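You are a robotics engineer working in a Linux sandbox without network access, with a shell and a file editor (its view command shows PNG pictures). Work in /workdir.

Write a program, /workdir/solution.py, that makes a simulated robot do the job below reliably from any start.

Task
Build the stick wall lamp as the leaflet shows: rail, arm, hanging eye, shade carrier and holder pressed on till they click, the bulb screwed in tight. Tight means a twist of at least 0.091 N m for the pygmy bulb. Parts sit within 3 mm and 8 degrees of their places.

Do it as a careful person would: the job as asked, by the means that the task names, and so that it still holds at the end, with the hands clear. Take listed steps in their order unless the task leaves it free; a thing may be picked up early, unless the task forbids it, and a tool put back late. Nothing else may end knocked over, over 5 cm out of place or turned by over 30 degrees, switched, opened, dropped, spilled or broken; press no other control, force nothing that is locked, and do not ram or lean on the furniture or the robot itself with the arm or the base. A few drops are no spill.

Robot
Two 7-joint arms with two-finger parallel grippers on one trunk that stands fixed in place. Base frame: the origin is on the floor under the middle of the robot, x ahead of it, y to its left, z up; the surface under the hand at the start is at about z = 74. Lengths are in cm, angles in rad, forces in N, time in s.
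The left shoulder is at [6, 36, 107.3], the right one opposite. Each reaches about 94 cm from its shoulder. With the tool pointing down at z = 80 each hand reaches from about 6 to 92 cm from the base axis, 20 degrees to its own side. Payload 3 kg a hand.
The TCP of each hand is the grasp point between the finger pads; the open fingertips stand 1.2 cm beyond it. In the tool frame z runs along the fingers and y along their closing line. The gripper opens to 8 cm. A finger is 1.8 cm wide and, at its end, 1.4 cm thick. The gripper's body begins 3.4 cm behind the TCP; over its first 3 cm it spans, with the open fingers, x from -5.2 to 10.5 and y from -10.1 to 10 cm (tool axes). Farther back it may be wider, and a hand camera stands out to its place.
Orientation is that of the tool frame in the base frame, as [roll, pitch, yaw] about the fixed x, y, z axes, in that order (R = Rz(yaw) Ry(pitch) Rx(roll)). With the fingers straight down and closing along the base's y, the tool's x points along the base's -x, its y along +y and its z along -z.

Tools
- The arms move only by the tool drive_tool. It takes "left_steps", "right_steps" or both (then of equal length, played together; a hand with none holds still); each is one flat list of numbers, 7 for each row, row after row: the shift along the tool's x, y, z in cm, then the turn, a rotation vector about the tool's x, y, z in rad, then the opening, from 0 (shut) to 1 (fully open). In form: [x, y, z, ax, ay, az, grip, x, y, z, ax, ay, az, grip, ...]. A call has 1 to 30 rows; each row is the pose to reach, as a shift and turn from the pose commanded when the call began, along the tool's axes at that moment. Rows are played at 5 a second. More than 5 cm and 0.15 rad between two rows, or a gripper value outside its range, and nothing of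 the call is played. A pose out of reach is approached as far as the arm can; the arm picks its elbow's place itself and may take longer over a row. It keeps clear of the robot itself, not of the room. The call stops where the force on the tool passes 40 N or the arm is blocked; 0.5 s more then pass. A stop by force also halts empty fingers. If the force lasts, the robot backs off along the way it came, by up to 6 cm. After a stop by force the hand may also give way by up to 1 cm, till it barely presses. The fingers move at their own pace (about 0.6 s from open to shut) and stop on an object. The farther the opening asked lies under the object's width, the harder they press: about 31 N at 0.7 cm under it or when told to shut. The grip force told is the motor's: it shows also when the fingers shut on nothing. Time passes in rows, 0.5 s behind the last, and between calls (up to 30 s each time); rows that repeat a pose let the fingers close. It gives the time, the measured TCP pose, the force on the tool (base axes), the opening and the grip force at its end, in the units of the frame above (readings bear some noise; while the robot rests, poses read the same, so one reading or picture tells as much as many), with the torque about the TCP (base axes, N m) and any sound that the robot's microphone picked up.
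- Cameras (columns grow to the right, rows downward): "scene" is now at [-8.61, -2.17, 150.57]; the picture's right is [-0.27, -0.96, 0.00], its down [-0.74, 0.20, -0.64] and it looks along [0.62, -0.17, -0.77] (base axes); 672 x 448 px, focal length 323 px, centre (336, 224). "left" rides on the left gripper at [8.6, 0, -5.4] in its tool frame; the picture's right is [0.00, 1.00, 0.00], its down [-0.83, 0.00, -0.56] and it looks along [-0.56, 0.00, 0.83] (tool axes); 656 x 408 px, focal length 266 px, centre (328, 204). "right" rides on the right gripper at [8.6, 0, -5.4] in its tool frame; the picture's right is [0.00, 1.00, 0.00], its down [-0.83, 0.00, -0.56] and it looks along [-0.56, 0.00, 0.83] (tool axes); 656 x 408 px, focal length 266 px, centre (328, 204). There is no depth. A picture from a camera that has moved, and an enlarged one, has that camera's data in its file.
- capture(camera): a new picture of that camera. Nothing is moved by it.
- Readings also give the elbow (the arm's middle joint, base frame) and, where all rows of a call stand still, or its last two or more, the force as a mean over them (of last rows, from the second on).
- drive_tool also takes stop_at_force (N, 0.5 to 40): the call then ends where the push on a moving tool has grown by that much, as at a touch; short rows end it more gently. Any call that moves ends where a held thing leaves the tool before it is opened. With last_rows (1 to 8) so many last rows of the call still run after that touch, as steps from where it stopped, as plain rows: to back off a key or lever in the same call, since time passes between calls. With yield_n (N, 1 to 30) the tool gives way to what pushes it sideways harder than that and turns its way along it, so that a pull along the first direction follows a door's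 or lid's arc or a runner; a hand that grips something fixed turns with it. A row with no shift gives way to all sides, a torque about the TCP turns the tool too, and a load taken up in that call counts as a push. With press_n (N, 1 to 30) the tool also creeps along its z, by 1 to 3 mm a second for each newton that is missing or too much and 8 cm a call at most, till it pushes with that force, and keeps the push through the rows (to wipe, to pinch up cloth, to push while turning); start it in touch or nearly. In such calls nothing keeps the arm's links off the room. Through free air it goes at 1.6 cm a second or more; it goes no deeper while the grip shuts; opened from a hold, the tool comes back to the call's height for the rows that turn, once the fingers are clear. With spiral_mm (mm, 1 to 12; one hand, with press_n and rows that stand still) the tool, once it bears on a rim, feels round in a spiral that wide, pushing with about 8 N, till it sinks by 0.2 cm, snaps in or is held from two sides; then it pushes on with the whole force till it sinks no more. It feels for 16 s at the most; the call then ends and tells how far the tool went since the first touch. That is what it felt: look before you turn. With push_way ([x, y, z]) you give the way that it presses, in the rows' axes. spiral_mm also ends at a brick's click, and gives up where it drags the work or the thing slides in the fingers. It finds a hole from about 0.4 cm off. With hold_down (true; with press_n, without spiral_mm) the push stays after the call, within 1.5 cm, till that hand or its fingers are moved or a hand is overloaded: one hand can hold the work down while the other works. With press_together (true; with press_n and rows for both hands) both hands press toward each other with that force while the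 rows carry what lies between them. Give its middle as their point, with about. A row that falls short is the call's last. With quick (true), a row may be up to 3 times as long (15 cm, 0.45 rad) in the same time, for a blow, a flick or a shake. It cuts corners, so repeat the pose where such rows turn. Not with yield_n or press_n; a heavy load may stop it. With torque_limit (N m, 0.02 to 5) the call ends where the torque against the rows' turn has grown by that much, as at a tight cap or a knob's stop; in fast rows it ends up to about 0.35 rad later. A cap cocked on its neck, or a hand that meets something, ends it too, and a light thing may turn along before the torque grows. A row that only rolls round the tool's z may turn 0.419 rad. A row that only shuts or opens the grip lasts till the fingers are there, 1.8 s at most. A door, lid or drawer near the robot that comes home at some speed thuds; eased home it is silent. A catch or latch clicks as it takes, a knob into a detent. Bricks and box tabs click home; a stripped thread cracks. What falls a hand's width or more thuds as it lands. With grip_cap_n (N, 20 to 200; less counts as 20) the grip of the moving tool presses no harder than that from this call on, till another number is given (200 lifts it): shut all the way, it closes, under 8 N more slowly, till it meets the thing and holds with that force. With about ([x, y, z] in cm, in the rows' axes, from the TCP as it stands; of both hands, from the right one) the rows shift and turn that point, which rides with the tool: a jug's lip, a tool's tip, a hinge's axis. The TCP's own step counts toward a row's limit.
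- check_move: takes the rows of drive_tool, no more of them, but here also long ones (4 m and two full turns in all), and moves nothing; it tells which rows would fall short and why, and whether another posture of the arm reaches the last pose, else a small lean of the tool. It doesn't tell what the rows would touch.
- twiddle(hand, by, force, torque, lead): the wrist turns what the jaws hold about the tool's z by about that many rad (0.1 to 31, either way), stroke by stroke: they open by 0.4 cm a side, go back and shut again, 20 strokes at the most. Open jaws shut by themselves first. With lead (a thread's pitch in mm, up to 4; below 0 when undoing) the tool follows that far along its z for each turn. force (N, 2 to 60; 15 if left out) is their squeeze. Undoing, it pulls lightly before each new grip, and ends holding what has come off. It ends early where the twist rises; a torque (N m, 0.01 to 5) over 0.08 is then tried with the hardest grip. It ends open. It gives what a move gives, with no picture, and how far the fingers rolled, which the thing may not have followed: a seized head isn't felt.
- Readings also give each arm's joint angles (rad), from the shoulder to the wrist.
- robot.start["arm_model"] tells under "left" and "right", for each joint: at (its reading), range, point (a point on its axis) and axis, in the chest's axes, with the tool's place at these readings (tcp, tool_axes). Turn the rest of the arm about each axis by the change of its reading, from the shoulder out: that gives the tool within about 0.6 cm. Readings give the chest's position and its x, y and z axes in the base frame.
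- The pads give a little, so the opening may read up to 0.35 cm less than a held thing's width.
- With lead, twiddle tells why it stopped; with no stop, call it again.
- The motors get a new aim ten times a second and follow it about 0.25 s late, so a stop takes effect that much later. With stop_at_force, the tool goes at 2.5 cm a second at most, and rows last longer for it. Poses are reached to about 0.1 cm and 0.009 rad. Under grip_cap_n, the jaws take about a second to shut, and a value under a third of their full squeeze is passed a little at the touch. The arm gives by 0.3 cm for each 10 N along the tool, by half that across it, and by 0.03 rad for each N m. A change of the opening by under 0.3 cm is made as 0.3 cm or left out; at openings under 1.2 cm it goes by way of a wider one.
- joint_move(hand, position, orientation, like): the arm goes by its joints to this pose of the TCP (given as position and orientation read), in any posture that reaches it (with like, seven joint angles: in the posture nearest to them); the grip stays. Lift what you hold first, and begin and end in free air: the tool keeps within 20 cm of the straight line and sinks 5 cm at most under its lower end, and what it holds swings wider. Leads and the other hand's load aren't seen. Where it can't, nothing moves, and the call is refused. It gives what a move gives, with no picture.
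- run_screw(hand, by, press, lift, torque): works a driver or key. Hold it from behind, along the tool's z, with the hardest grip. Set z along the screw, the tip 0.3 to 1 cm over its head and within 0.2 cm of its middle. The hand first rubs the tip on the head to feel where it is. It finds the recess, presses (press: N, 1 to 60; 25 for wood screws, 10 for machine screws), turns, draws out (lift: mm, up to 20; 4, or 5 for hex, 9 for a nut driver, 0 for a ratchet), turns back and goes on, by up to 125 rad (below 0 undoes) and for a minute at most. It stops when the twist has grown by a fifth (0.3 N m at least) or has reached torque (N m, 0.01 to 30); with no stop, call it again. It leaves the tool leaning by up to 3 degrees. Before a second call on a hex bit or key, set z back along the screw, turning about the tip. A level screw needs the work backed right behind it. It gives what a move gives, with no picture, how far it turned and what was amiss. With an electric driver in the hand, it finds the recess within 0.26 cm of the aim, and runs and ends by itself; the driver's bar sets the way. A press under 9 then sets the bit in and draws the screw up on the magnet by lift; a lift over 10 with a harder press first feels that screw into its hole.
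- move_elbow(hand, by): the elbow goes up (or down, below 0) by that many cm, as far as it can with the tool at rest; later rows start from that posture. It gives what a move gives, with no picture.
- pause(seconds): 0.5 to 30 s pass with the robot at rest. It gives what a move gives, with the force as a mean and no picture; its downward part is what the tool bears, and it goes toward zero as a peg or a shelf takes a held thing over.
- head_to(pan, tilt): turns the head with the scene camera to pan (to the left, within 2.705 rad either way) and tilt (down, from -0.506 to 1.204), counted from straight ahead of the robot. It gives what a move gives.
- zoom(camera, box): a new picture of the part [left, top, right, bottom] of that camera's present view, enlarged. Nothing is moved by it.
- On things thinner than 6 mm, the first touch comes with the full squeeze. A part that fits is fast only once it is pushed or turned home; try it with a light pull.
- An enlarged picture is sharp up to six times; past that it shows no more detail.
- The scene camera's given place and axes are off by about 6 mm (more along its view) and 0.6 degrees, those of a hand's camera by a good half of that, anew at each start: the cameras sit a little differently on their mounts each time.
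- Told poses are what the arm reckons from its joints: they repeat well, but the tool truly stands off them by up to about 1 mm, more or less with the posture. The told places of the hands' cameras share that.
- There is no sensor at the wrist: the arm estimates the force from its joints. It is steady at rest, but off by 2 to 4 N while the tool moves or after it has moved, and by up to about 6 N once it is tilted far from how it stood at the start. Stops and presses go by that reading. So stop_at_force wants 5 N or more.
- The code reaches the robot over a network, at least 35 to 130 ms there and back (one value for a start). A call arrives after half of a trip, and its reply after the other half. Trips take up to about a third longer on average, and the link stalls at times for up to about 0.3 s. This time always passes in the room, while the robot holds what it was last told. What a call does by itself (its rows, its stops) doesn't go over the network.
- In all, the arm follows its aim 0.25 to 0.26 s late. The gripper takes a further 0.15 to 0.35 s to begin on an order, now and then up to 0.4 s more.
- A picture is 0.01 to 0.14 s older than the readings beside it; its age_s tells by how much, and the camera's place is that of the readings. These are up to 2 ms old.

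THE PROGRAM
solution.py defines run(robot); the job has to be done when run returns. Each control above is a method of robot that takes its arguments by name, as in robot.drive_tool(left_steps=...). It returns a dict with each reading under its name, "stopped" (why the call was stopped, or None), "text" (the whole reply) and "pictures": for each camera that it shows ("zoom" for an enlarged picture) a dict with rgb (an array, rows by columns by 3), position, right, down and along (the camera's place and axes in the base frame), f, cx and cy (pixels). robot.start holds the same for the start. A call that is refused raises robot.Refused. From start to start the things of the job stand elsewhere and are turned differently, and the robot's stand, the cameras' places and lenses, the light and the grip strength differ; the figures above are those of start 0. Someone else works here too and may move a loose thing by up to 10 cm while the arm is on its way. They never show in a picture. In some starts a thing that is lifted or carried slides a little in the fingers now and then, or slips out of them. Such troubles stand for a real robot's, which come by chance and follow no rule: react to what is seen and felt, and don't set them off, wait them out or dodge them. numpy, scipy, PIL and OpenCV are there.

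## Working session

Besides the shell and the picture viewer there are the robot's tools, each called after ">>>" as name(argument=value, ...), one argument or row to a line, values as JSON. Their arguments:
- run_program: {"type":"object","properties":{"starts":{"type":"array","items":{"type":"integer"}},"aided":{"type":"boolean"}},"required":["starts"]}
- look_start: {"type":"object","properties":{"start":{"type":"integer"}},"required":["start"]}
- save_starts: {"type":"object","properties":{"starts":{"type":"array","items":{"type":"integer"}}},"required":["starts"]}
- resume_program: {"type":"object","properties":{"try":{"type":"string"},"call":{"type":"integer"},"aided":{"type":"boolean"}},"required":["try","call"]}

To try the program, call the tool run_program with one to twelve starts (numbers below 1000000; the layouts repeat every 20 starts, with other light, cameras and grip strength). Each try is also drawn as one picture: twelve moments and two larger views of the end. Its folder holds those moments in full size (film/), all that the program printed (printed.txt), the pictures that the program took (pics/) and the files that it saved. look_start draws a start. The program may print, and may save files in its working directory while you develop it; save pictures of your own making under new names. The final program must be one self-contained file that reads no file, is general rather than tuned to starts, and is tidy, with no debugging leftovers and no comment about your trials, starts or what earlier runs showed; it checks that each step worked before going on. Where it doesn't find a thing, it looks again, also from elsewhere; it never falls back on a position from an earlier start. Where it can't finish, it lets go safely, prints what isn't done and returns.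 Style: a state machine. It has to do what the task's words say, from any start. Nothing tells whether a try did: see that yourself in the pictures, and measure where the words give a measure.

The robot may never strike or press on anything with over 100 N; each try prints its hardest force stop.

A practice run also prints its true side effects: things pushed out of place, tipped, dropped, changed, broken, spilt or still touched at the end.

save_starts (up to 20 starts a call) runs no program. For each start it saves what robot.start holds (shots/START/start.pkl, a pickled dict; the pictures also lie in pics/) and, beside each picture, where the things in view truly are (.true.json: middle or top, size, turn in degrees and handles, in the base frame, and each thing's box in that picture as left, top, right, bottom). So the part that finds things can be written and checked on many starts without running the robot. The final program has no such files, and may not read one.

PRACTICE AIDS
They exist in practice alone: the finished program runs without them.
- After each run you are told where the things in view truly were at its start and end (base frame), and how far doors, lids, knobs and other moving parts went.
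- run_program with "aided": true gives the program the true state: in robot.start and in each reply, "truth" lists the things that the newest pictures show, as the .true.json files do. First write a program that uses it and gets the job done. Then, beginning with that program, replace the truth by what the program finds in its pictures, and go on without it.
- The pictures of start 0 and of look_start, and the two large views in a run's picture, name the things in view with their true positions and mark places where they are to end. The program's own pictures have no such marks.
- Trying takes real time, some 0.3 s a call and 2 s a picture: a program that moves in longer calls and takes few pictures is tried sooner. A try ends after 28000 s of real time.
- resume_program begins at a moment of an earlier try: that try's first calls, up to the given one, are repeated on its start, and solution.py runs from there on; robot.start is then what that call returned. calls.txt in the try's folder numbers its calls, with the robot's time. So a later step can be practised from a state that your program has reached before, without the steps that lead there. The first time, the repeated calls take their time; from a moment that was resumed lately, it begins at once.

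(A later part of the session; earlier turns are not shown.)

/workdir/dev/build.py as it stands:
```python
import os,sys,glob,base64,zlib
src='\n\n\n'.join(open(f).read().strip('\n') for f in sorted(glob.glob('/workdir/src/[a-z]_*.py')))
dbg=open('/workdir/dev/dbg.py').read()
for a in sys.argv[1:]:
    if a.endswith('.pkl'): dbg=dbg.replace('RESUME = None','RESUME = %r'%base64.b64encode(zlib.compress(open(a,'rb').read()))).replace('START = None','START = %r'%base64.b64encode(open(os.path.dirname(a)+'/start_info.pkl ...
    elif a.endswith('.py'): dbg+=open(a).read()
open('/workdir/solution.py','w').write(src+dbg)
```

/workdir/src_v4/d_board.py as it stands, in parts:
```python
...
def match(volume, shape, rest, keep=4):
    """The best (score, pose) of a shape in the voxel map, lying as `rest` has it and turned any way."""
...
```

View /workdir/runs/043_start121/film.png

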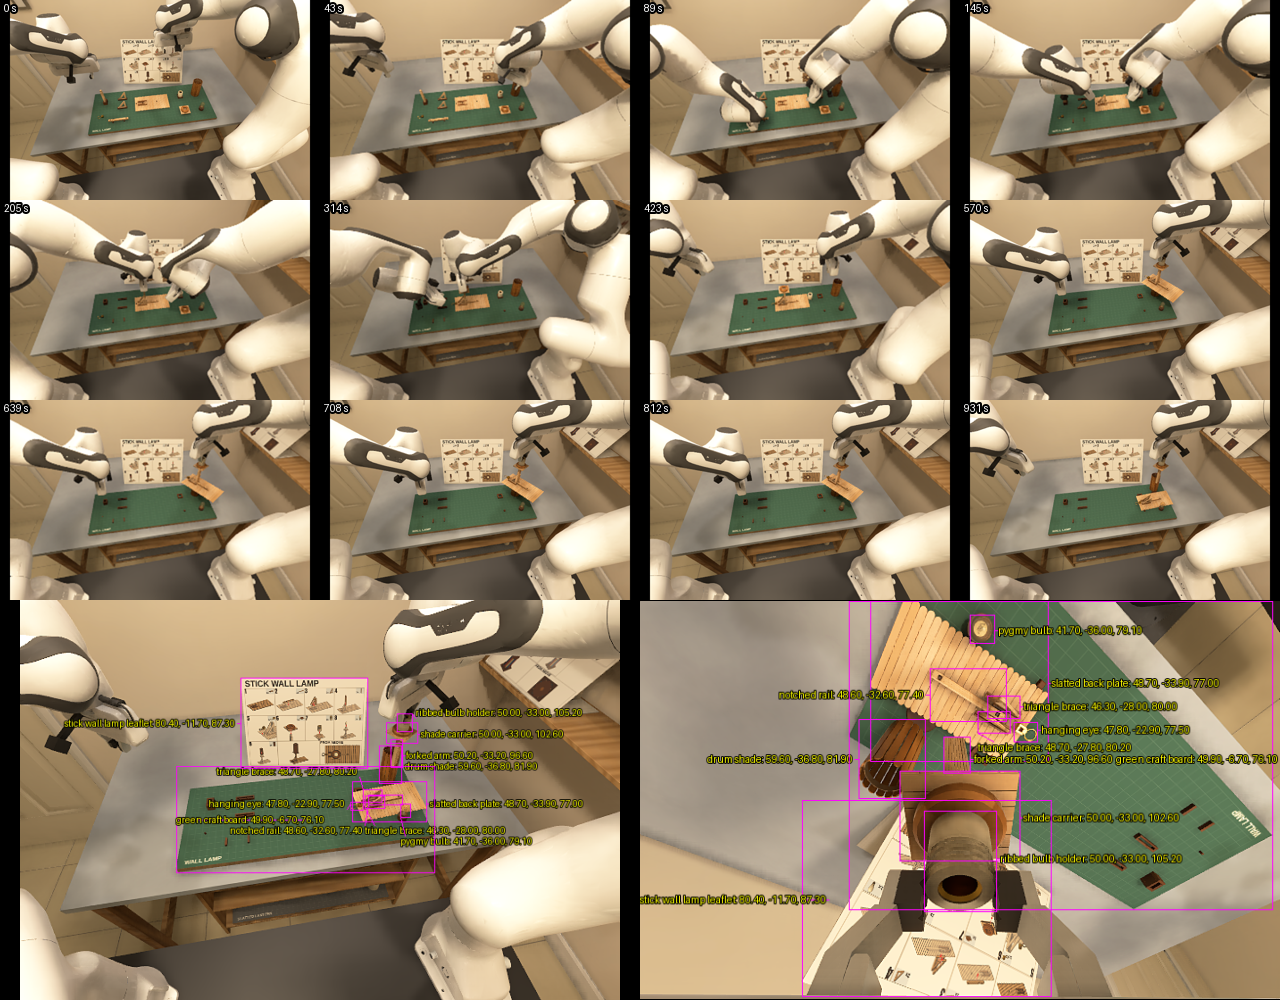

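```bash
cd /workdir && ls runs/043_start121 runs/043_start121/pics | head -150 | tr '\n' ' '; echo; head -5 runs/043_start121/calls.txt; awk '{print $1,$2,$3,$4,$5,$6}' runs/043_start121/calls.txt | sed -n 200,440p | tr '\n' ';' | cut -c1-9000
```

```text
runs/043_start121: calls.txt film film.png pics printed.txt solution.py  runs/043_start121/pics: 000_left.json 000_left.png 000_right.json 000_right.png 000_scene.json 000_scene.png 001_scene.json 001_scene.png 010_left.json 010_left.png 016_left.json 016_left.png 021_left.json 021_left.png 027_left.json 027_left.png 037_right.json 037_right.png 043_right.json 043_right.png 048_right.json 048_right.png 052_right.json 052_right.png 066_zoom.json 066_zoom.png 078_zoom.json 078_zoom.png 079_zoom.json 079_zoom.png 091_zoom.json 091_zoom.png 092_zoom.json 092_zoom.png 104_zoom.json 104_zoom.png 115_zoom.json 115_zoom.png 116_zoom.json 116_zoom.png 127_zoom.json 127_zoom.png 128_zoom.json 128_zoom.png 138_zoom.json 138_zoom.png 149_zoom.json 149_zoom.png 150_zoom.json 150_zoom.png 160_zoom.json 160_zoom.png 161_zoom.json 161_zoom.png 172_zoom.json 172_zoom.png 183_zoom.json 183_zoom.png 184_zoom.json 184_zoom.png 196_zoom.json 196_zoom.png 197_zoom.json 197_zoom.png 209_zoom.json 209_zoom.png 222_zoom.json 222_zoom.png 223_zoom.json 223_zoom.png 234_zoom.json 234_zoom.png 235_zoom.json 235_zoom.png 246_zoom.json 246_zoom.png 259_zoom.json 259_zoom.png 260_zoom.json 260_zoom.png 263_zoom.json 263_zoom.png 264_zoom.json 264_zoom.png 277_zoom.json 277_zoom.png 278_zoom.json 278_zoom.png 288_zoom.json 288_zoom.png 300_scene.json 300_scene.png 308_left.json 308_left.png 313_left.json 313_left.png 319_left.json 319_left.png 324_left.json 324_left.png 333_right.json 333_right.png 338_right.json 338_right.png 342_right.json 342_right.png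 346_right.json 346_right.png 353_zoom.json 353_zoom.png 358_zoom.json 358_zoom.png 363_zoom.json 363_zoom.png 369_zoom.json 369_zoom.png 376_zoom.json 376_zoom.png 381_zoom.json 381_zoom.png 386_zoom.json 386_zoom.png 391_zoom.json 391_zoom.png 402_zoom.json 402_zoom.png 414_zoom.json 414_zoom.png 415_zoom.json 415_zoom.png 431_zoom.json 431_zoom.png 432_zoom.json 432_zoom.png 436_zoom.json 436_zoom.png 437_zoom.json 437_zoom.png 441_scene.json 441_scene.png 449_left.json 
1 0.1 s capture
2 0.3 s check_move
3 1.5 s drive_tool
4 4.3 s drive_tool
5 4.5 s check_move
200 263.3 s drive_tool  ;201 264.9 s drive_tool  ;202 266.1 s pause  ;203 266.2 s zoom  ;204 266.4 s zoom  ;205 267.8 s check_move  ;206 269.6 s drive_tool  ;207 272.0 s drive_tool  ;208 273.0 s drive_tool  ;209 273.2 s check_move  ;210 275.8 s drive_tool  ;211 277.5 s drive_tool  ;212 277.6 s check_move  ;213 278.8 s pause  ;214 278.9 s zoom  ;215 280.2 s drive_tool  ;216 282.6 s drive_tool  ;217 284.5 s drive_tool  ;218 286.1 s drive_tool  ;219 286.3 s check_move  ;220 286.5 s check_move  ;221 287.9 s drive_tool  ;222 288.1 s check_move  ;223 289.9 s drive_tool  ;224 292.6 s drive_tool  ;225 293.8 s pause  ;226 293.9 s zoom  ;227 294.0 s zoom  ;228 296.1 s drive_tool  ;229 297.3 s pause  ;230 297.4 s zoom  ;231 297.6 s zoom  ;232 299.6 s drive_tool  ;233 301.4 s drive_tool  ;234 302.8 s drive_tool  ;235 304.1 s drive_tool  ;236 305.4 s drive_tool  ;237 308.2 s drive_tool  ;238 309.5 s drive_tool  ;239 311.0 s drive_tool  ;240 312.6 s drive_tool  ;241 313.8 s pause  ;242 313.9 s zoom  ;243 314.0 s zoom  ;244 316.7 s check_move  ;245 317.7 s drive_tool  ;246 319.1 s drive_tool  ;247 320.6 s drive_tool  ;248 320.8 s check_move  ;249 323.4 s drive_tool  ;250 325.2 s drive_tool  ;251 325.3 s check_move  ;252 326.5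 s pause  ;253 326.6 s zoom  ;254 327.8 s drive_tool  ;255 330.2 s drive_tool  ;256 331.9 s drive_tool  ;257 333.5 s drive_tool  ;258 333.7 s check_move  ;259 333.8 s check_move  ;260 335.2 s drive_tool  ;261 335.4 s check_move  ;262 335.9 s drive_tool  ;263 337.1 s pause  ;264 337.2 s capture  ;265 337.4 s check_move  ;266 340.0 s drive_tool  ;267 342.4 s drive_tool  ;268 342.6 s check_move  ;269 346.2 s drive_tool  ;270 347.4 s drive_tool  ;271 348.6 s pause  ;272 348.7 s capture  ;273 349.2 s check_move  ;274 350.2 s drive_tool  ;275 353.0 s drive_tool  ;276 354.2 s pause  ;277 354.4 s capture  ;278 354.6 s check_move  ;279 355.7 s drive_tool  ;280 359.7 s drive_tool  ;281 360.9 s pause  ;282 361.0 s capture  ;283 361.4 s check_move  ;284 364.6 s drive_tool  ;285 365.6 s drive_tool  ;286 366.8 s pause  ;287 366.9 s capture  ;288 367.3 s check_move  ;289 368.9 s drive_tool  ;290 371.7 s drive_tool  ;291 371.9 s check_move  ;292 374.1 s drive_tool  ;293 376.1 s drive_tool  ;294 377.3 s pause  ;295 377.4 s capture  ;296 377.9 s check_move  ;297 378.9 s drive_tool  ;298 381.8 s drive_tool  ;299 383.0 s pause  ;300 383.1 s capture  ;301 383.4 s check_move  ;302 387.4 s drive_tool  ;303 388.6 s pause  ;304 388.7 s capture  ;305 389.1 s check_move  ;306 392.3 s drive_tool  ;307 393.5 s pause  ;308 393.6 s capture  ;309 400.3 s check_move  ;310 400.4 s check_move  ;311 401.4 s drive_tool  ;312 405.5 s drive_tool  ;313 406.7 s pause  ;314 406.8 s zoom  ;315 406.9 s check_move  ;316 408.0 s drive_tool  ;317 411.0 s drive_tool  ;318 412.2 s pause  ;319 412.3 s zoom  ;320 412.5 s check_move  ;321 413.5 s drive_tool  ;322 417.7 s drive_tool  ;323 418.9 s pause  ;324 419.1 s zoom  ;325 419.2 s check_move  ;326 422.7 s drive_tool  ;327 423.7 s drive_tool  ;328 424.9 s pause  ;329 425.0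 s zoom  ;330 440.4 s check_move  ;331 441.4 s drive_tool  ;332 444.0 s drive_tool  ;333 446.6 s drive_tool  ;334 447.8 s pause  ;335 447.9 s zoom  ;336 448.1 s check_move  ;337 449.1 s drive_tool  ;338 452.1 s drive_tool  ;339 453.3 s pause  ;340 453.4 s zoom  ;341 453.6 s check_move  ;342 454.6 s drive_tool  ;343 458.9 s drive_tool  ;344 460.1 s pause  ;345 460.2 s zoom  ;346 460.3 s check_move  ;347 463.8 s drive_tool  ;348 464.8 s drive_tool  ;349 466.0 s pause  ;350 466.1 s zoom  ;351 469.8 s check_move  ;352 472.8 s drive_tool  ;353 474.9 s drive_tool  ;354 476.5 s drive_tool  ;355 476.6 s check_move  ;356 478.1 s drive_tool  ;357 480.5 s drive_tool  ;358 480.6 s check_move  ;359 481.8 s pause  ;360 481.9 s zoom  ;361 483.2 s drive_tool  ;362 485.6 s drive_tool  ;363 487.0 s drive_tool  ;364 488.6 s drive_tool  ;365 488.8 s check_move  ;366 489.0 s check_move  ;367 490.8 s drive_tool  ;368 492.8 s drive_tool  ;369 493.9 s drive_tool  ;370 494.9 s drive_tool  ;371 496.1 s pause  ;372 496.2 s zoom  ;373 496.3 s zoom  ;374 499.6 s drive_tool  ;375 500.8 s drive_tool  ;376 501.8 s drive_tool  ;377 504.4 s drive_tool  ;378 506.4 s drive_tool  ;379 507.6 s drive_tool  ;380 508.9 s drive_tool  ;381 510.1 s drive_tool  ;382 511.3 s drive_tool  ;383 512.5 s drive_tool  ;384 513.7 s drive_tool  ;385 515.0 s drive_tool  ;386 516.2 s drive_tool  ;387 517.4 s pause  ;388 517.5 s zoom  ;389 517.6 s zoom  ;390 520.3 s drive_tool  ;391 521.5 s drive_tool  ;392 522.7 s pause  ;393 522.8 s zoom  ;394 522.9 s zoom  ;395 526.4 s pause  ;396 528.2 s drive_tool  ;397 528.3 s capture  ;398 528.5 s check_move  ;399 530.1 s drive_tool  ;400 534.2 s drive_tool  ;401 534.3 s check_move  ;402 538.3 s drive_tool  ;403 539.4 s drive_tool  ;404 540.6 s pause  ;405 540.7 s capture  ;406 541.2 s check_move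  ;407 542.2 s drive_tool  ;408 544.8 s drive_tool  ;409 546.0 s pause  ;410 546.1 s capture  ;411 546.4 s check_move  ;412 547.5 s drive_tool  ;413 551.5 s drive_tool  ;414 552.7 s pause  ;415 552.8 s capture  ;416 553.2 s check_move  ;417 556.4 s drive_tool  ;418 557.4 s drive_tool  ;419 558.6 s pause  ;420 558.8 s capture  ;421 569.5 s pause  ;422 569.6 s capture  ;423 569.7 s check_move  ;424 569.9 s check_move  ;425 573.9 s drive_tool  ;426 574.9 s drive_tool  ;427 576.1 s pause  ;428 576.3 s capture  ;429 576.7 s check_move  ;430 577.7 s drive_tool  ;431 580.6 s drive_tool  ;432 581.8 s pause  ;433 581.9 s capture  ;434 582.2 s check_move  ;435 583.2 s drive_tool  ;436 587.2 s drive_tool  ;437 588.4 s pause  ;438 588.5 s capture  ;439 588.9 s check_move  ;440 592.1 s drive_tool  ;
```

```bash
cd /workdir && python3 -c "
from PIL import Image
N=[414,415,431,432,436,437]
ims=[Image.open('runs/043_start121/pics/%d_zoom.png'%n).convert('RGB').rotate(180) for n in N]
w,h=ims[0].size
o=Image.new('RGB',(2*w,3*h))
for k,i in enumerate(ims):o.paste(i,((k%2)*w,(k//2)*h))
o.save('v/a.png');print(o.size)"; cat runs/043_start121/pics/431_zoom.json; grep -h "heard" runs/04[012]*/printed.txt | sed 's/[0-9]* \(drive_tool\|pause\|twiddle\|zoom\|capture\|check_move\)/\1/' | sort | uniq -c | sort -rn | head -30
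```

```text
(1312, 1224)
{"position": [51.96, -11.24, 99.21], "right": [-0.9999, 0.0168, -0.0004], "down": [0.0136, 0.8262, 0.5632], "along": [0.0099, 0.5631, -0.8263], "f": 580.1, "cx": 326.9, "cy": 128.8, "age_s": 0.051}     81    heard snap drive_tool
      9    heard thud drive_tool
```

View /workdir/v/a.png

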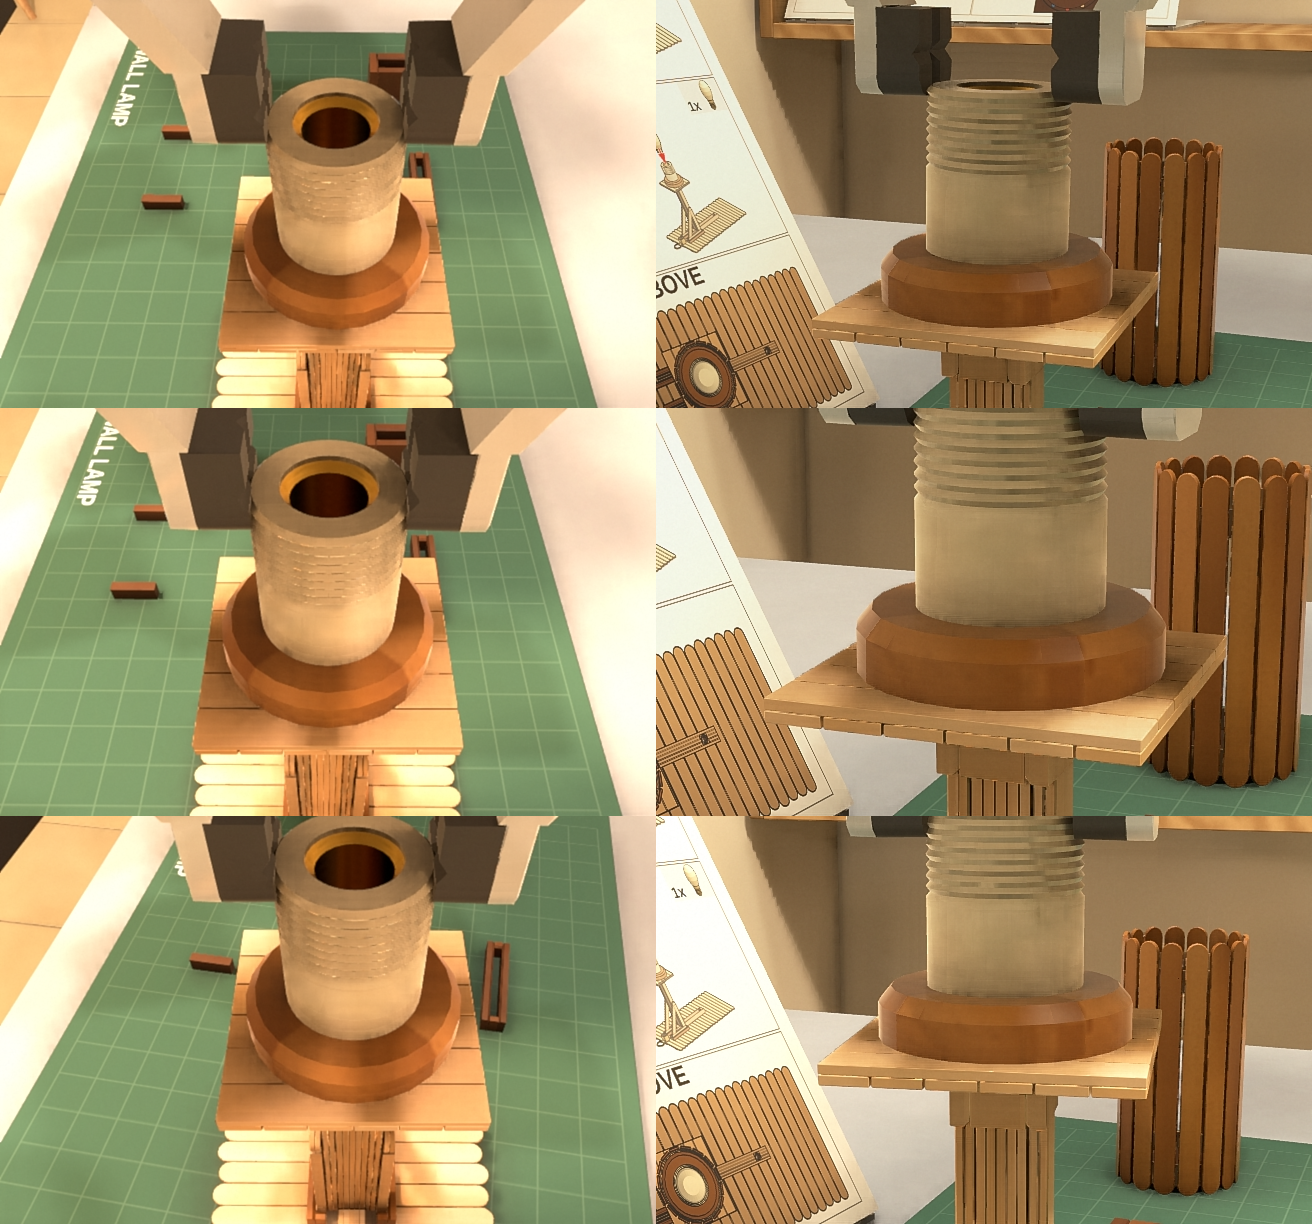

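```bash
cd /workdir && python3 -c "
from PIL import Image
N=[288,353,376,381,386,391,402]
ims=[Image.open('runs/043_start121/pics/%d_zoom.png'%n).convert('RGB').rotate(180) for n in N]
w,h=ims[0].size; w,h=w*2//3,h*2//3
o=Image.new('RGB',(3*w,3*h))
for k,i in enumerate(ims):o.paste(i.resize((w,h)),((k%3)*w,(k//3)*h))
o.save('v/a.png');print(o.size)"; for n in 288 402 414 431 436; do cat runs/043_start121/pics/${n}_zoom.json; echo; done
```

```text
(1311, 816)
{"position": [47.67, -31.85, 88.86], "right": [-0.6946, 0.7194, -0.0027], "down": [0.5949, 0.5765, 0.5601], "along": [0.4045, 0.3874, -0.8284], "f": 637.3, "cx": 325.6, "cy": 144.1, "age_s": 0.037}
{"position": [52.06, -27.4, 88.74], "right": [-0.988, 0.1539, 0.0081], "down": [0.1318, 0.8161, 0.5628], "along": [0.0801, 0.5571, -0.8266], "f": 792.7, "cx": 319.1, "cy": 125.1, "age_s": 0.03}
{"position": [51.92, -11.34, 99.65], "right": [-0.9999, 0.017, -0.0018], "down": [0.013, 0.8259, 0.5636], "along": [0.011, 0.5636, -0.8261], "f": 522.8, "cx": 320.1, "cy": 122.5, "age_s": 0.029}
{"position": [51.96, -11.24, 99.21], "right": [-0.9999, 0.0168, -0.0004], "down": [0.0136, 0.8262, 0.5632], "along": [0.0099, 0.5631, -0.8263], "f": 580.1, "cx": 326.9, "cy": 128.8, "age_s": 0.051}
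{"position": [53.46, -11.23, 100.39], "right": [-0.9881, -0.1541, 0.0049], "down": [-0.1236, 0.8108, 0.5722], "along": [-0.092, 0.5648, -0.8201], "f": 589.9, "cx": 301.4, "cy": 161.9, "age_s": 0.032}
```

View /workdir/v/a.png

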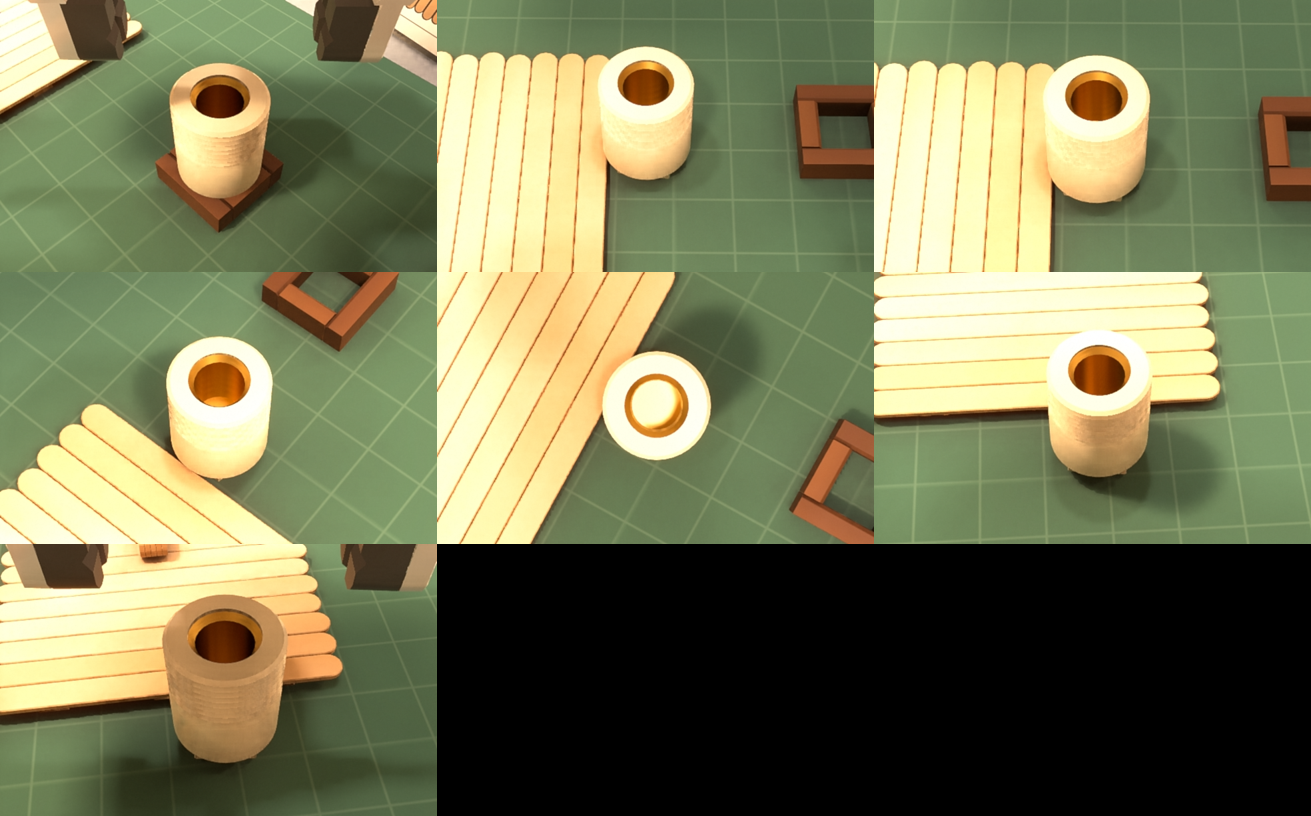

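```bash
cd /workdir && python3 - <<'EOF'
import glob,re,numpy as np
n=0
for f in sorted(glob.glob('runs/0[34]*/printed.txt')):
    if int(f[5:8])<33: continue
    kind=None;first=True
    for l in open(f):
        if l.startswith('====='): kind=' '.join(l.split()[1:-1]);first=True
        m=re.match(r'measure: slid \[([^\]]*)\] sup (\S+)',l)
        if m:
            v=np.array(m.group(1).split(),float); n+=first
            if np.abs(v[:3]).max()>0.45 or np.abs(v[3:]).max()>0.12: print(f[5:16],kind,first,v,m.group(2))
            first=False
        if 'slipped' in l: print(f[5:16],kind,l.strip())
print(n)
EOF
for s in 113 116 118; do echo $s; ls runs/043_start$s/pics | grep png | tr '\n' ' ' | sed 's/_zoom.png//g;s/.png//g'; echo; done
```

```text
033_start16 shade Setback: the shade slipped out of the right hand
033_start16 shade Setback: the shade slipped out of the right hand
033_start17 shade Setback: the shade slipped out of the right hand
033_start18 holder True [-0.044  0.029  0.003  0.001 -0.005  0.135] 0.70/36
033_start18 holder False [ 0.01  -0.009 -0.02   0.002  0.004 -0.134] 0.76/36
036_start3/ arm Setback: the arm slipped out of the left hand
036_start3/ holder False [-0.023 -0.02   0.005  0.     0.     0.136] 0.76/37
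036_start3/ holder False [-0.003 -0.018  0.02  -0.     0.    -0.138] 0.76/37
036_start3/ holder False [ 0.022 -0.02  -0.02  -0.001  0.002  0.124] 0.74/37
036_start3/ holder False [ 0.018  0.038 -0.005  0.001 -0.001  0.128] 0.75/37
036_start3/ holder False [-0.051 -0.01  -0.003 -0.003  0.001 -0.128] 0.71/36
036_start3/ holder False [ 0.047 -0.008  0.048 -0.001  0.     0.121] 0.75/37
036_start3/ holder False [ 0.002 -0.023 -0.035  0.002 -0.002 -0.13 ] 0.74/36
036_start5/ shade Setback: the shade slipped out of the right hand
037_start30 holder Setback: the holder slipped out of the right hand
037_start31 rail Setback: the rail slipped out of the left hand
040_start2/ brace False [-0.475 -0.025 -0.057 -0.     0.038  0.   ] 0.60/36
040_start4/ holder True [-0.352  0.022 -0.564  0.02  -0.166  0.022] 0.46/26
040_start4/ holder False [0.252 0.007 0.366 0.005 0.173 0.02 ] 0.37/33
040_start4/ holder False [ 0.162  0.003  0.239  0.144 -0.007  0.209] 0.47/34
040_start4/ holder False [-0.096 -0.119 -0.816 -0.085 -0.337 -0.077] 0.50/25
040_start4/ holder False [0.392 0.037 0.487 0.02  0.134 0.08 ] 0.38/40
040_start4/ holder False [-0.274  0.022 -0.181 -0.065  0.033 -0.167] 0.81/13
040_start4/ holder False [-0.037  0.018  0.001  0.009 -0.198  0.019] 0.49/29
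040_start4/ holder False [ 0.118 -0.046  0.047  0.001  0.204 -0.013] 0.62/27
040_start4/ holder False [ 0.071  0.096 -0.242  0.005 -0.186  0.009] 0.50/26
040_start4/ holder False [-0.121 -0.055  0.311  0.021  0.176  0.058] 0.53/26
040_start4/ holder False [ 0.14  -0.035 -0.307 -0.021 -0.166 -0.022] 0.50/23
040_start4/ holder False [-0.034  0.037  0.249 -0.012  0.168 -0.058] 0.53/32
040_start4/ holder False [-0.005 -0.01  -0.026  0.004  0.01   0.209] 0.62/29
040_start4/ holder False [ 0.023  0.016 -0.004 -0.004  0.004  0.186] 0.64/31
040_start4/ holder False [ 0.029 -0.025  0.003 -0.011 -0.05  -0.226] 0.50/34
040_start4/ holder False [-0.028  0.032 -0.026  0.005  0.051  0.237] 0.55/35
040_start4/ holder False [ 0.019  0.019 -0.342  0.001 -0.049 -0.15 ] 0.55/25
040_start4/ holder False [-0.047  0.03   0.012 -0.013  0.002  0.163] 0.48/29
040_start4/ holder False [-0.015  0.009  0.019  0.022  0.004 -0.184] 0.45/26
040_start4/ holder False [ 0.007  0.003  0.026  0.029  0.056 -0.198] 0.58/24
040_start4/ holder False [-0.012 -0.005  0.016 -0.015  0.     0.252] 0.51/30
040_start4/ holder False [-0.009  0.015 -0.118 -0.011  0.031  0.13 ] 0.57/30
040_start4/ holder False [-0.008  0.023  0.032  0.005  0.004 -0.185] 0.51/33
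040_start4/ holder False [-0.011  0.001 -0.056 -0.006  0.006  0.21 ] 0.59/30
040_start4/ holder False [ 0.023 -0.054  0.003  0.006  0.048  0.19 ] 0.52/32
040_start4/ holder False [ 0.027  0.045 -0.068 -0.002 -0.021 -0.125] 0.51/30
040_start4/ holder False [-0.024 -0.048  0.014 -0.     0.057  0.17 ] 0.51/33
040_start4/ holder False [-0.012  0.041  0.023 -0.    -0.003 -0.214] 0.53/36
040_start4/ holder False [-0.003  0.06  -0.184 -0.     0.016  0.182] 0.59/29
040_start4/ holder False [-0.041  0.035  0.028 -0.011  0.001 -0.297] 0.55/34
040_start4/ holder False [ 0.659 -0.019 -0.59   0.006 -0.154  0.052] 0.44/33
040_start4/ holder False [-0.583  0.024  0.675 -0.01   0.154  0.062] 0.56/35
040_start4/ holder False [-0.     0.024  0.03  -0.006 -0.003 -0.168] 0.51/38
040_start4/ holder False [ 0.122 -0.064 -0.121 -0.004 -0.074 -0.178] 0.50/33
040_start4/ holder False [-0.054  0.004  0.001  0.005  0.003  0.163] 0.58/30
040_start4/ holder False [ 0.027 -0.029 -0.019  0.008 -0.002  0.183] 0.59/29
041_start6/ holder False [ 0.017 -0.01  -0.365 -0.001  0.016  0.135] 0.72/28
041_start7/ arm Setback: the arm slipped out of the left hand
041_start8/ arm True [ 0.541 -0.095 -0.154 -0.003  0.016  0.   ] 0.72/62
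041_start9/ arm True [ 0.46   0.071 -0.143  0.003  0.023  0.   ] 0.76/58
042_start13 holder False [ 0.025 -0.002 -0.308 -0.006  0.008  0.146] 0.72/30
042_start14 holder Setback: the holder slipped out of the right hand
042_start16 brace False [ 0.552  0.041  0.41   0.    -0.067  0.   ] 0.48/36
042_start16 brace False [-0.152  0.025  0.458 -0.001  0.001  0.001] 0.52/36
043_start12 None Setback: the holder slipped out of the right hand
294
113
000_left 000_right 000_scene 001_scene 010_left 016_left 021_left 026_left 036_right 042_right 047_right 053_right 066 078 079 092 093 105 116 117 128 129 139 150 151 162 163 174 185 186 197 198 208 214 219 225 231 236 241 247 253 258 263 269 276 281 287 292 298 303 308 314 324 337 338 348 349 359 372 373 384 385 396 417 418 421 422 432 433 445 457 458 464 465 481 486 514 534 535 539 540 546 547 557 558 578 579 
116
000_left 000_right 000_scene 001_scene 010_left 016_left 021_left 027_left 037_right 043_right 048_right 052_right 065 077 078 091 092 104 115 116 127 128 138 149 150 160 161 172 183 184 190 191 202 203 216 230 231 240 241 252 265 266 277 278 290 304 305 308 309 312 313 323 324 337 348 349 356 357 372 377 404 417 418 422 423 429 430 436 437 440_scene 448_left 453_left 458_left 463_left 472_right 477_right 482_right 487_right 496 503 507 512 519 526 530 535 537_scene 543_left 548_left 553_left 558_left 566_right 572_right 577_right 582_right 590 597 602 607 613 619 623 628 633 634 
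118
000_left 000_right 000_scene 001_scene 010_left 016_left 021_left 027_left 037_right 043_right 048_right 052_right 065 077 078 091 092 104 115 116 127 128 138 149 150 160 161 172 183 184 194 195 208 221 222 233 234 245 258 259 270 271 283 297 298 301 302 305 306 316 317 423 437_scene 445_left 450_left 455_left 461_left 469_right 474_right 479_right 485_right 491 496 501 507 512 517 522 528 538 551 552 559 560 574 579 607 619 620 624 625 631 632 638 639 
```

```bash
cd /workdir && python3 dev/build.py
```

```text
(no output)
```

>>> run_program(
  starts=[113,116,118,121],
  aided=true,
)

```text
start 113: the program ran to its end; ended at 580 s after 396 calls; force stops 0; side effects: none; picture: runs/044_start113/film.png
truly, at the start (base frame, cm): slatted back plate middle [47.1, -7.3, 76.6], turned -92.0 degrees; triangle brace middle [46.2, 11.3, 79.1], turned -92.0 degrees; triangle brace middle [53.2, 11.0, 79.1], turned -92.0 degrees; drum shade middle [49.6, -36.9, 81.6], turned -92.0 degrees; notched rail middle [37.3, 13.6, 77.2], turned -92.0 degrees; forked arm middle [52.0, 21.6, 81.8], turned -92.0 degrees; hanging eye middle [41.6, 24.1, 76.5], turned -92.0 degrees; shade carrier middle [37.0, -26.0, 77.2], turned -92.0 degrees; ribbed bulb holder middle [48.9, -26.4, 78.1], turned -92.0 degrees; pygmy bulb middle [36.6, -36.4, 79.1], turned -92.0 degrees; green craft board middle [45.1, -7.2, 76.1], turned -92.0 degrees; stick wall lamp leaflet middle [75.1, -0.5, 87.3], turned -92.0 degrees
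truly, at the end (base frame, cm): slatted back plate middle [46.9, -7.3, 76.6], turned -93.0 degrees; triangle brace middle [46.0, -1.2, 79.7], turned -93.0 degrees; triangle brace middle [48.4, -1.3, 79.7], turned -93.0 degrees; drum shade middle [47.0, -3.3, 94.5], turned -93.0 degrees; notched rail middle [46.9, -6.0, 77.0], turned -93.0 degrees; forked arm middle [47.1, -3.3, 82.5], turned -93.0 degrees; hanging eye middle [47.4, 3.7, 77.1], turned -93.0 degrees; shade carrier middle [47.1, -3.3, 88.5], turned -93.0 degrees; ribbed bulb holder middle [47.1, -3.2, 91.1], turned -91.0 degrees; pygmy bulb middle [47.1, -3.2, 94.3], turned 133.0 degrees; green craft board middle [45.1, -7.2, 76.1], turned -92.0 degrees
.00 sw 0.97 w 5.60 at [0.  0.  9.6] -> right c0.1 lean 0.01 sw 0.96 w 5.60 at [0.  0.  9.6] 
sight [-0.019  0.058  0.017  0.     0.     0.005] 0.69/188
at [ 0.067  0.007  0.074  0.     0.004 -0.001] False 8.399999999999999
gap 5.61 for 5.6
measure: slid [ 0.003 -0.041 -0.104  0.009  0.006  0.005] sup 0.74/215 lamp [ 0.053  1.77   0.089  0.    -0.002 -0.016] sup 0.62/171
off [ 0.017  0.213 10.395  0.006 -0.006  0.003]
measure: slid [ 0.031  0.035  0.079  0.    -0.007 -0.001] sup 0.83/171 lamp [ 0.029  1.74   0.06   0.    -0.002 -0.014] sup 0.74/118
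off [-0.034 -0.02   1.973 -0.005  0.005  0.002]
in [-0.    -0.011 -0.037  0.001 -0.002  0.002] [-0.8, -0.5, 3.6] 5
inspect (array([-0.001, -0.032,  0.002, -0.   ,  0.004,  0.   ]), '0.82/183') lamp [ 0.005  1.755 -0.015] 0.72
inspect (array([ 0.005,  0.013, -0.02 , -0.001, -0.001,  0.001]), '0.82/32') (array([-0.006,  0.016, -0.034,  0.001, -0.001,  0.001]), '0.79/36') lamp [-0.046  1.744 -0.017] 0.74
The lamp is built.
------------------------------------------------------------------------------------------------------------------------------------------------------------------------------------------------------------------------------------------------------------------------------------------------------------------------------------------------------------------------------------------------------------------------------------------------------------------------------------------------------------------------------------------------------------------------------------------------------------------------------------------------------------------------------------------------------------------------------------------------------------------------------------------------------------------------------------------------------------------------------------------------------------------------------------------------------------------------------------------------------------------------------------------------------------------------------------------------------------------------------------------------------------------------------------------------------------------------------------------------------------------------------------------------------------------------------------------------------------------------------------------------------------------------------------------------------------------------------------------------------------------------------------------------------------
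real time 599 cpu 53

start 116: the program ran to its end; ended at 575 s after 402 calls; force stops 0; side effects: none; picture: runs/044_start116/film.png
truly, at the start (base frame, cm): slatted back plate middle [46.4, -12.2, 76.6], turned -90.0 degrees; triangle brace middle [44.8, 6.3, 79.1], turned -90.0 degrees; triangle brace middle [51.8, 6.3, 79.1], turned -90.0 degrees; drum shade middle [49.9, -41.7, 81.6], turned -90.0 degrees; notched rail middle [35.8, 8.2, 77.2], turned -90.0 degrees; forked arm middle [50.3, 16.8, 81.8], turned -90.0 degrees; hanging eye middle [39.8, 19.0, 76.5], turned -90.0 degrees; shade carrier middle [36.9, -31.3, 77.2], turned -90.0 degrees; ribbed bulb holder middle [48.9, -31.2, 78.1], turned -90.0 degrees; stick wall lamp leaflet middle [76.6, -22.1, 87.3], turned -106.0 degrees; green craft board middle [44.4, -12.2, 76.1], turned -90.0 degrees
truly, at the end (base frame, cm): slatted back plate middle [46.5, -12.1, 76.6], turned -90.0 degrees; triangle brace middle [45.3, -6.1, 79.7], turned -90.0 degrees; triangle brace middle [47.8, -6.1, 79.7], turned -90.0 degrees; drum shade middle [46.6, -8.0, 94.5], turned -91.0 degrees; notched rail middle [46.5, -10.7, 77.0], turned -90.0 degrees; forked arm middle [46.6, -8.0, 82.5], turned -90.0 degrees; hanging eye middle [46.6, -1.0, 77.1], turned -90.0 degrees; shade carrier middle [46.5, -8.0, 88.5], turned -92.0 degrees; ribbed bulb holder middle [46.5, -8.0, 91.1], turned -91.0 degrees; pygmy bulb middle [46.5, -8.0, 94.3], turned 121.0 degrees; stick wall lamp leaflet middle [76.6, -22.1, 87.3], turned -106.0 degrees; green craft board middle [44.4, -12.2, 76.1], turned -90.0 degrees
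.00 sw 0.96 w 5.60 at [0.  0.  9.6] -> right c0.2 lean 0.00 sw 0.94 w 5.60 at [0.  0.  9.6] 
sight [-0.028  0.017 -0.001  0.     0.     0.014] 0.63/190
at [-0.009  0.015 -0.01  -0.003 -0.003  0.001] False 8.399999999999999
gap 5.61 for 5.6
measure: slid [-0.04  -0.02  -0.002  0.002  0.002 -0.006] sup 0.74/188 lamp [-0.194  2.174  0.018  0.002 -0.    -0.016] sup 0.57/194
off [-0.084  0.058 10.267  0.006 -0.005 -0.013]
measure: slid [ 0.012 -0.02   0.041  0.    -0.004  0.002] sup 0.82/194 lamp [-0.194  2.133  0.026  0.001 -0.001 -0.024] sup 0.68/133
off [-0.105  0.08   1.932 -0.001  0.006  0.002]
in [-0.006  0.002  0.011  0.002 -0.003  0.002] [-1.1, -0.9, 4.7] 5
inspect (array([-0.028,  0.032,  0.016,  0.002,  0.002, -0.002]), '0.79/217') lamp [-0.21   2.128 -0.021] 0.64
inspect (array([ 0.009,  0.016, -0.008,  0.   , -0.001,  0.002]), '0.82/31') (array([ 0.038, -0.022,  0.007,  0.002,  0.003,  0.001]), '0.75/37') lamp [-0.269  2.144 -0.009] 0.72
The lamp is built.
------------------------------------------------------------------------------------------------------------------------------------------------------------------------------------------------------------------------------------------------------------------------------------------------------------------------------------------------------------------------------------------------------------------------------------------------------------------------------------------------------------------------------------------------------------------------------------------------------------------------------------------------------------------------------------------------------------------------------------------------------------------------------------------------------------------------------------------------------------------------------------------------------------------------------------------------------------------------------------------------------------------------------------------------------------------------------------------------------------------------------------------------------------------------------------------------------------------------------------------------------------------------------------------------------------------------------------------------------------------------------------------------------------------------------------------------------------------------------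------------------------------------------------------------------------------
real time 615 cpu 54

start 118: the program ran to its end; ended at 762 s after 510 calls; force stops 0; side effects: none; picture: runs/044_start118/film.png
truly, at the start (base frame, cm): slatted back plate middle [46.6, -7.2, 76.6], turned -91.0 degrees; triangle brace middle [45.5, 11.3, 79.1], turned -91.0 degrees; triangle brace middle [52.5, 11.1, 79.1], turned -91.0 degrees; drum shade middle [49.4, -36.8, 81.6], turned -91.0 degrees; notched rail middle [36.5, 13.5, 77.2], turned -91.0 degrees; forked arm middle [51.2, 21.7, 81.8], turned -91.0 degrees; hanging eye middle [40.8, 24.1, 76.5], turned -91.0 degrees; shade carrier middle [36.6, -26.0, 77.2], turned -91.0 degrees; ribbed bulb holder middle [48.6, -26.3, 78.1], turned -91.0 degrees; pygmy bulb middle [36.4, -36.5, 79.1], turned -91.0 degrees; green craft board middle [44.6, -7.2, 76.1], turned -91.0 degrees; stick wall lamp leaflet middle [78.5, -2.8, 87.3], turned -95.0 degrees
truly, at the end (base frame, cm): slatted back plate middle [46.9, -7.0, 76.6], turned -91.0 degrees; triangle brace middle [45.7, -0.9, 79.7], turned -91.0 degrees; triangle brace middle [48.1, -1.0, 79.7], turned -91.0 degrees; drum shade middle [47.0, -2.9, 94.5], turned -94.0 degrees; notched rail middle [46.9, -5.7, 77.0], turned -91.0 degrees; forked arm middle [46.9, -3.0, 82.5], turned -90.0 degrees; hanging eye middle [47.0, 4.1, 77.1], turned -91.0 degrees; shade carrier middle [46.9, -2.9, 88.5], turned -95.0 degrees; ribbed bulb holder middle [46.9, -3.0, 91.1], turned -93.0 degrees; pygmy bulb middle [46.9, -3.0, 94.3], turned -31.0 degrees; green craft board middle [44.5, -7.2, 76.1], turned -91.0 degrees
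2/227 lamp [-0.142  2.049  0.104  0.006 -0.009 -0.061] sup 0.53/169
off [-0.106 -0.161 10.336  0.001  0.    -0.01 ]
measure: slid [ 0.045  0.018  0.004 -0.001 -0.003  0.004] sup 0.81/172 lamp [-0.299  2.024  0.028  0.003  0.001 -0.06 ] sup 0.64/116
off [-0.035 -0.003  2.066 -0.001  0.008 -0.006]
in [ 0.041 -0.1    0.036 -0.    -0.001  0.002] [-0.2, -1.5, 0.1] 5
inspect (array([ 0.055, -0.087, -0.018, -0.001, -0.01 ,  0.006]), '0.81/194') lamp [-0.176  2.045 -0.06 ] 0.59
unwind left [ 1.368 -0.337 -0.579  2.705  1.881  0.026 -2.173] 0.0 2.5
inspect (array([ 0.038, -0.048,  0.018, -0.136, -0.003,  0.001]), '0.77/36') (array([ 0.01 ,  0.011, -0.027,  0.001, -0.001, -0.003]), '0.78/36') lamp [-0.259  2.285  0.009] 0.61
straighten [-5.73  -0.045  5.591  2.501 -0.     1.896]
inspect (array([ 0.068, -0.012, -0.033,  0.002, -0.005,  0.004]), '0.76/31') (array([-0.009,  0.008, -0.009,  0.003, -0.004, -0.003]), '0.73/36') lamp [-0.277  2.267  0.01 ] 0.61
The lamp is built.
------------------------------------------------------------------------------------------------------------------------------------------------------------------------------------------------------------------------------------------------------------------------------------------------------------------------------------------------------------------------------------------------------------------------------------------------------------------------------------------------------------------------------------------------------------------------------------------------------------------------------------------------------------------------------------------------------------------------------------------------------------------------------------------------------------------------------------------------------------------------------------------------------------------------------------------------------------------------------------------------------------------------------------------------------------------------------------------------------------------------------------------------------------------------------------------------------------------------------------------------------------------------------------------------------------------------------------------------------------------------------------------------------------------------------------------------------------------------------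------------------------------------------------------------------------------
real time 742 cpu 69

start 121: the program ran to its end; ended at 626 s after 420 calls; force stops 0; side effects: none; picture: runs/044_start121/film.png
truly, at the start (base frame, cm): slatted back plate middle [51.9, -6.7, 76.6], turned -91.0 degrees; triangle brace middle [50.8, 11.8, 79.1], turned -91.0 degrees; triangle brace middle [57.8, 11.6, 79.1], turned -91.0 degrees; drum shade middle [54.7, -36.3, 81.6], turned -91.0 degrees; notched rail middle [41.8, 14.0, 77.2], turned -91.0 degrees; forked arm middle [56.5, 22.2, 81.8], turned -91.0 degrees; hanging eye middle [46.1, 24.6, 76.5], turned -91.0 degrees; shade carrier middle [42.0, -25.5, 77.2], turned -91.0 degrees; ribbed bulb holder middle [54.0, -25.8, 78.1], turned -91.0 degrees; pygmy bulb middle [41.7, -36.0, 79.1], turned -91.0 degrees; stick wall lamp leaflet middle [80.4, -11.7, 87.3], turned -99.0 degrees; green craft board middle [49.9, -6.7, 76.1], turned -91.0 degrees
truly, at the end (base frame, cm): slatted back plate middle [51.8, -6.9, 76.6], turned -92.0 degrees; triangle brace middle [50.8, -0.8, 79.7], turned -92.0 degrees; triangle brace middle [53.2, -1.0, 79.7], turned -92.0 degrees; drum shade middle [52.0, -2.8, 94.5], turned -91.0 degrees; notched rail middle [51.9, -5.6, 77.0], turned -92.0 degrees; forked arm middle [51.9, -2.8, 82.5], turned -91.0 degrees; hanging eye middle [52.1, 4.2, 77.1], turned -91.0 degrees; shade carrier middle [51.9, -2.8, 88.5], turned -91.0 degrees; ribbed bulb holder middle [51.9, -2.8, 91.1], turned -90.0 degrees; pygmy bulb middle [51.9, -2.8, 94.3], turned 130.0 degrees; green craft board middle [49.9, -6.7, 76.1], turned -91.0 degrees; stick wall lamp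 leaflet middle [80.4, -11.7, 87.3], turned -99.0 degrees
1 for 5.6
measure: slid [ 0.04  -0.018 -0.073  0.004  0.004 -0.001] sup 0.74/219 lamp [ 0.116  1.932  0.034 -0.001 -0.002  0.003] sup 0.55/169
off [ 0.013  0.122 10.372  0.012  0.004  0.013]
measure: slid [-0.022  0.002  0.055 -0.002 -0.005  0.   ] sup 0.82/183 lamp [ 0.091  1.966  0.021 -0.002 -0.003  0.005] sup 0.68/117
off [-0.022 -0.04   2.013 -0.005  0.01  -0.005]
in [-0.082  0.021  0.042  0.001  0.004 -0.005] [0.5, -0.7, 2.3] 5
inspect (array([-0.061,  0.046,  0.023,  0.   ,  0.004, -0.01 ]), '0.79/198') lamp [0.065 1.939 0.007] 0.65
inspect (array([ 0.061, -0.01 , -0.01 ,  0.005, -0.001,  0.002]), '0.81/31') (array([-0.041,  0.035,  0.03 ,  0.135,  0.001,  0.001]), '0.78/34') lamp [ 0.004  1.937 -0.005] 0.69
straighten [-5.81  -0.018  5.668  2.5   -0.009  1.902]
inspect (array([ 0.111,  0.002, -0.041,  0.003, -0.006, -0.005]), '0.75/32') (array([-0.019,  0.026, -0.025,  0.006, -0.003, -0.002]), '0.74/36') lamp [ 0.05   1.897 -0.005] 0.70
The lamp is built.
--------------------------------------------------------------------------------------------------------------------------------------------------------------------------------------------------------------------------------------------------------------------------------------------------------------------------------------------------------------------------------------------------------------------------------------------------------------------------------------------------------------------------------------------------------------------------------------------------------------------------------------------------------------------------------------------------------------------------------------------------------------------------------------------------------------------------------------------------------------------------------------------------------------------------------------------------------------------------------------------------------------------------------------------------------------------------------------------------------------------------------------------------------------------------------------------------------------------------------------------------------------------------------------------------------------------------------------------------------------------------------------------------------------------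----------------------------------------------------------------------------------------------------------------------------------------
real time 643 cpu 58
```

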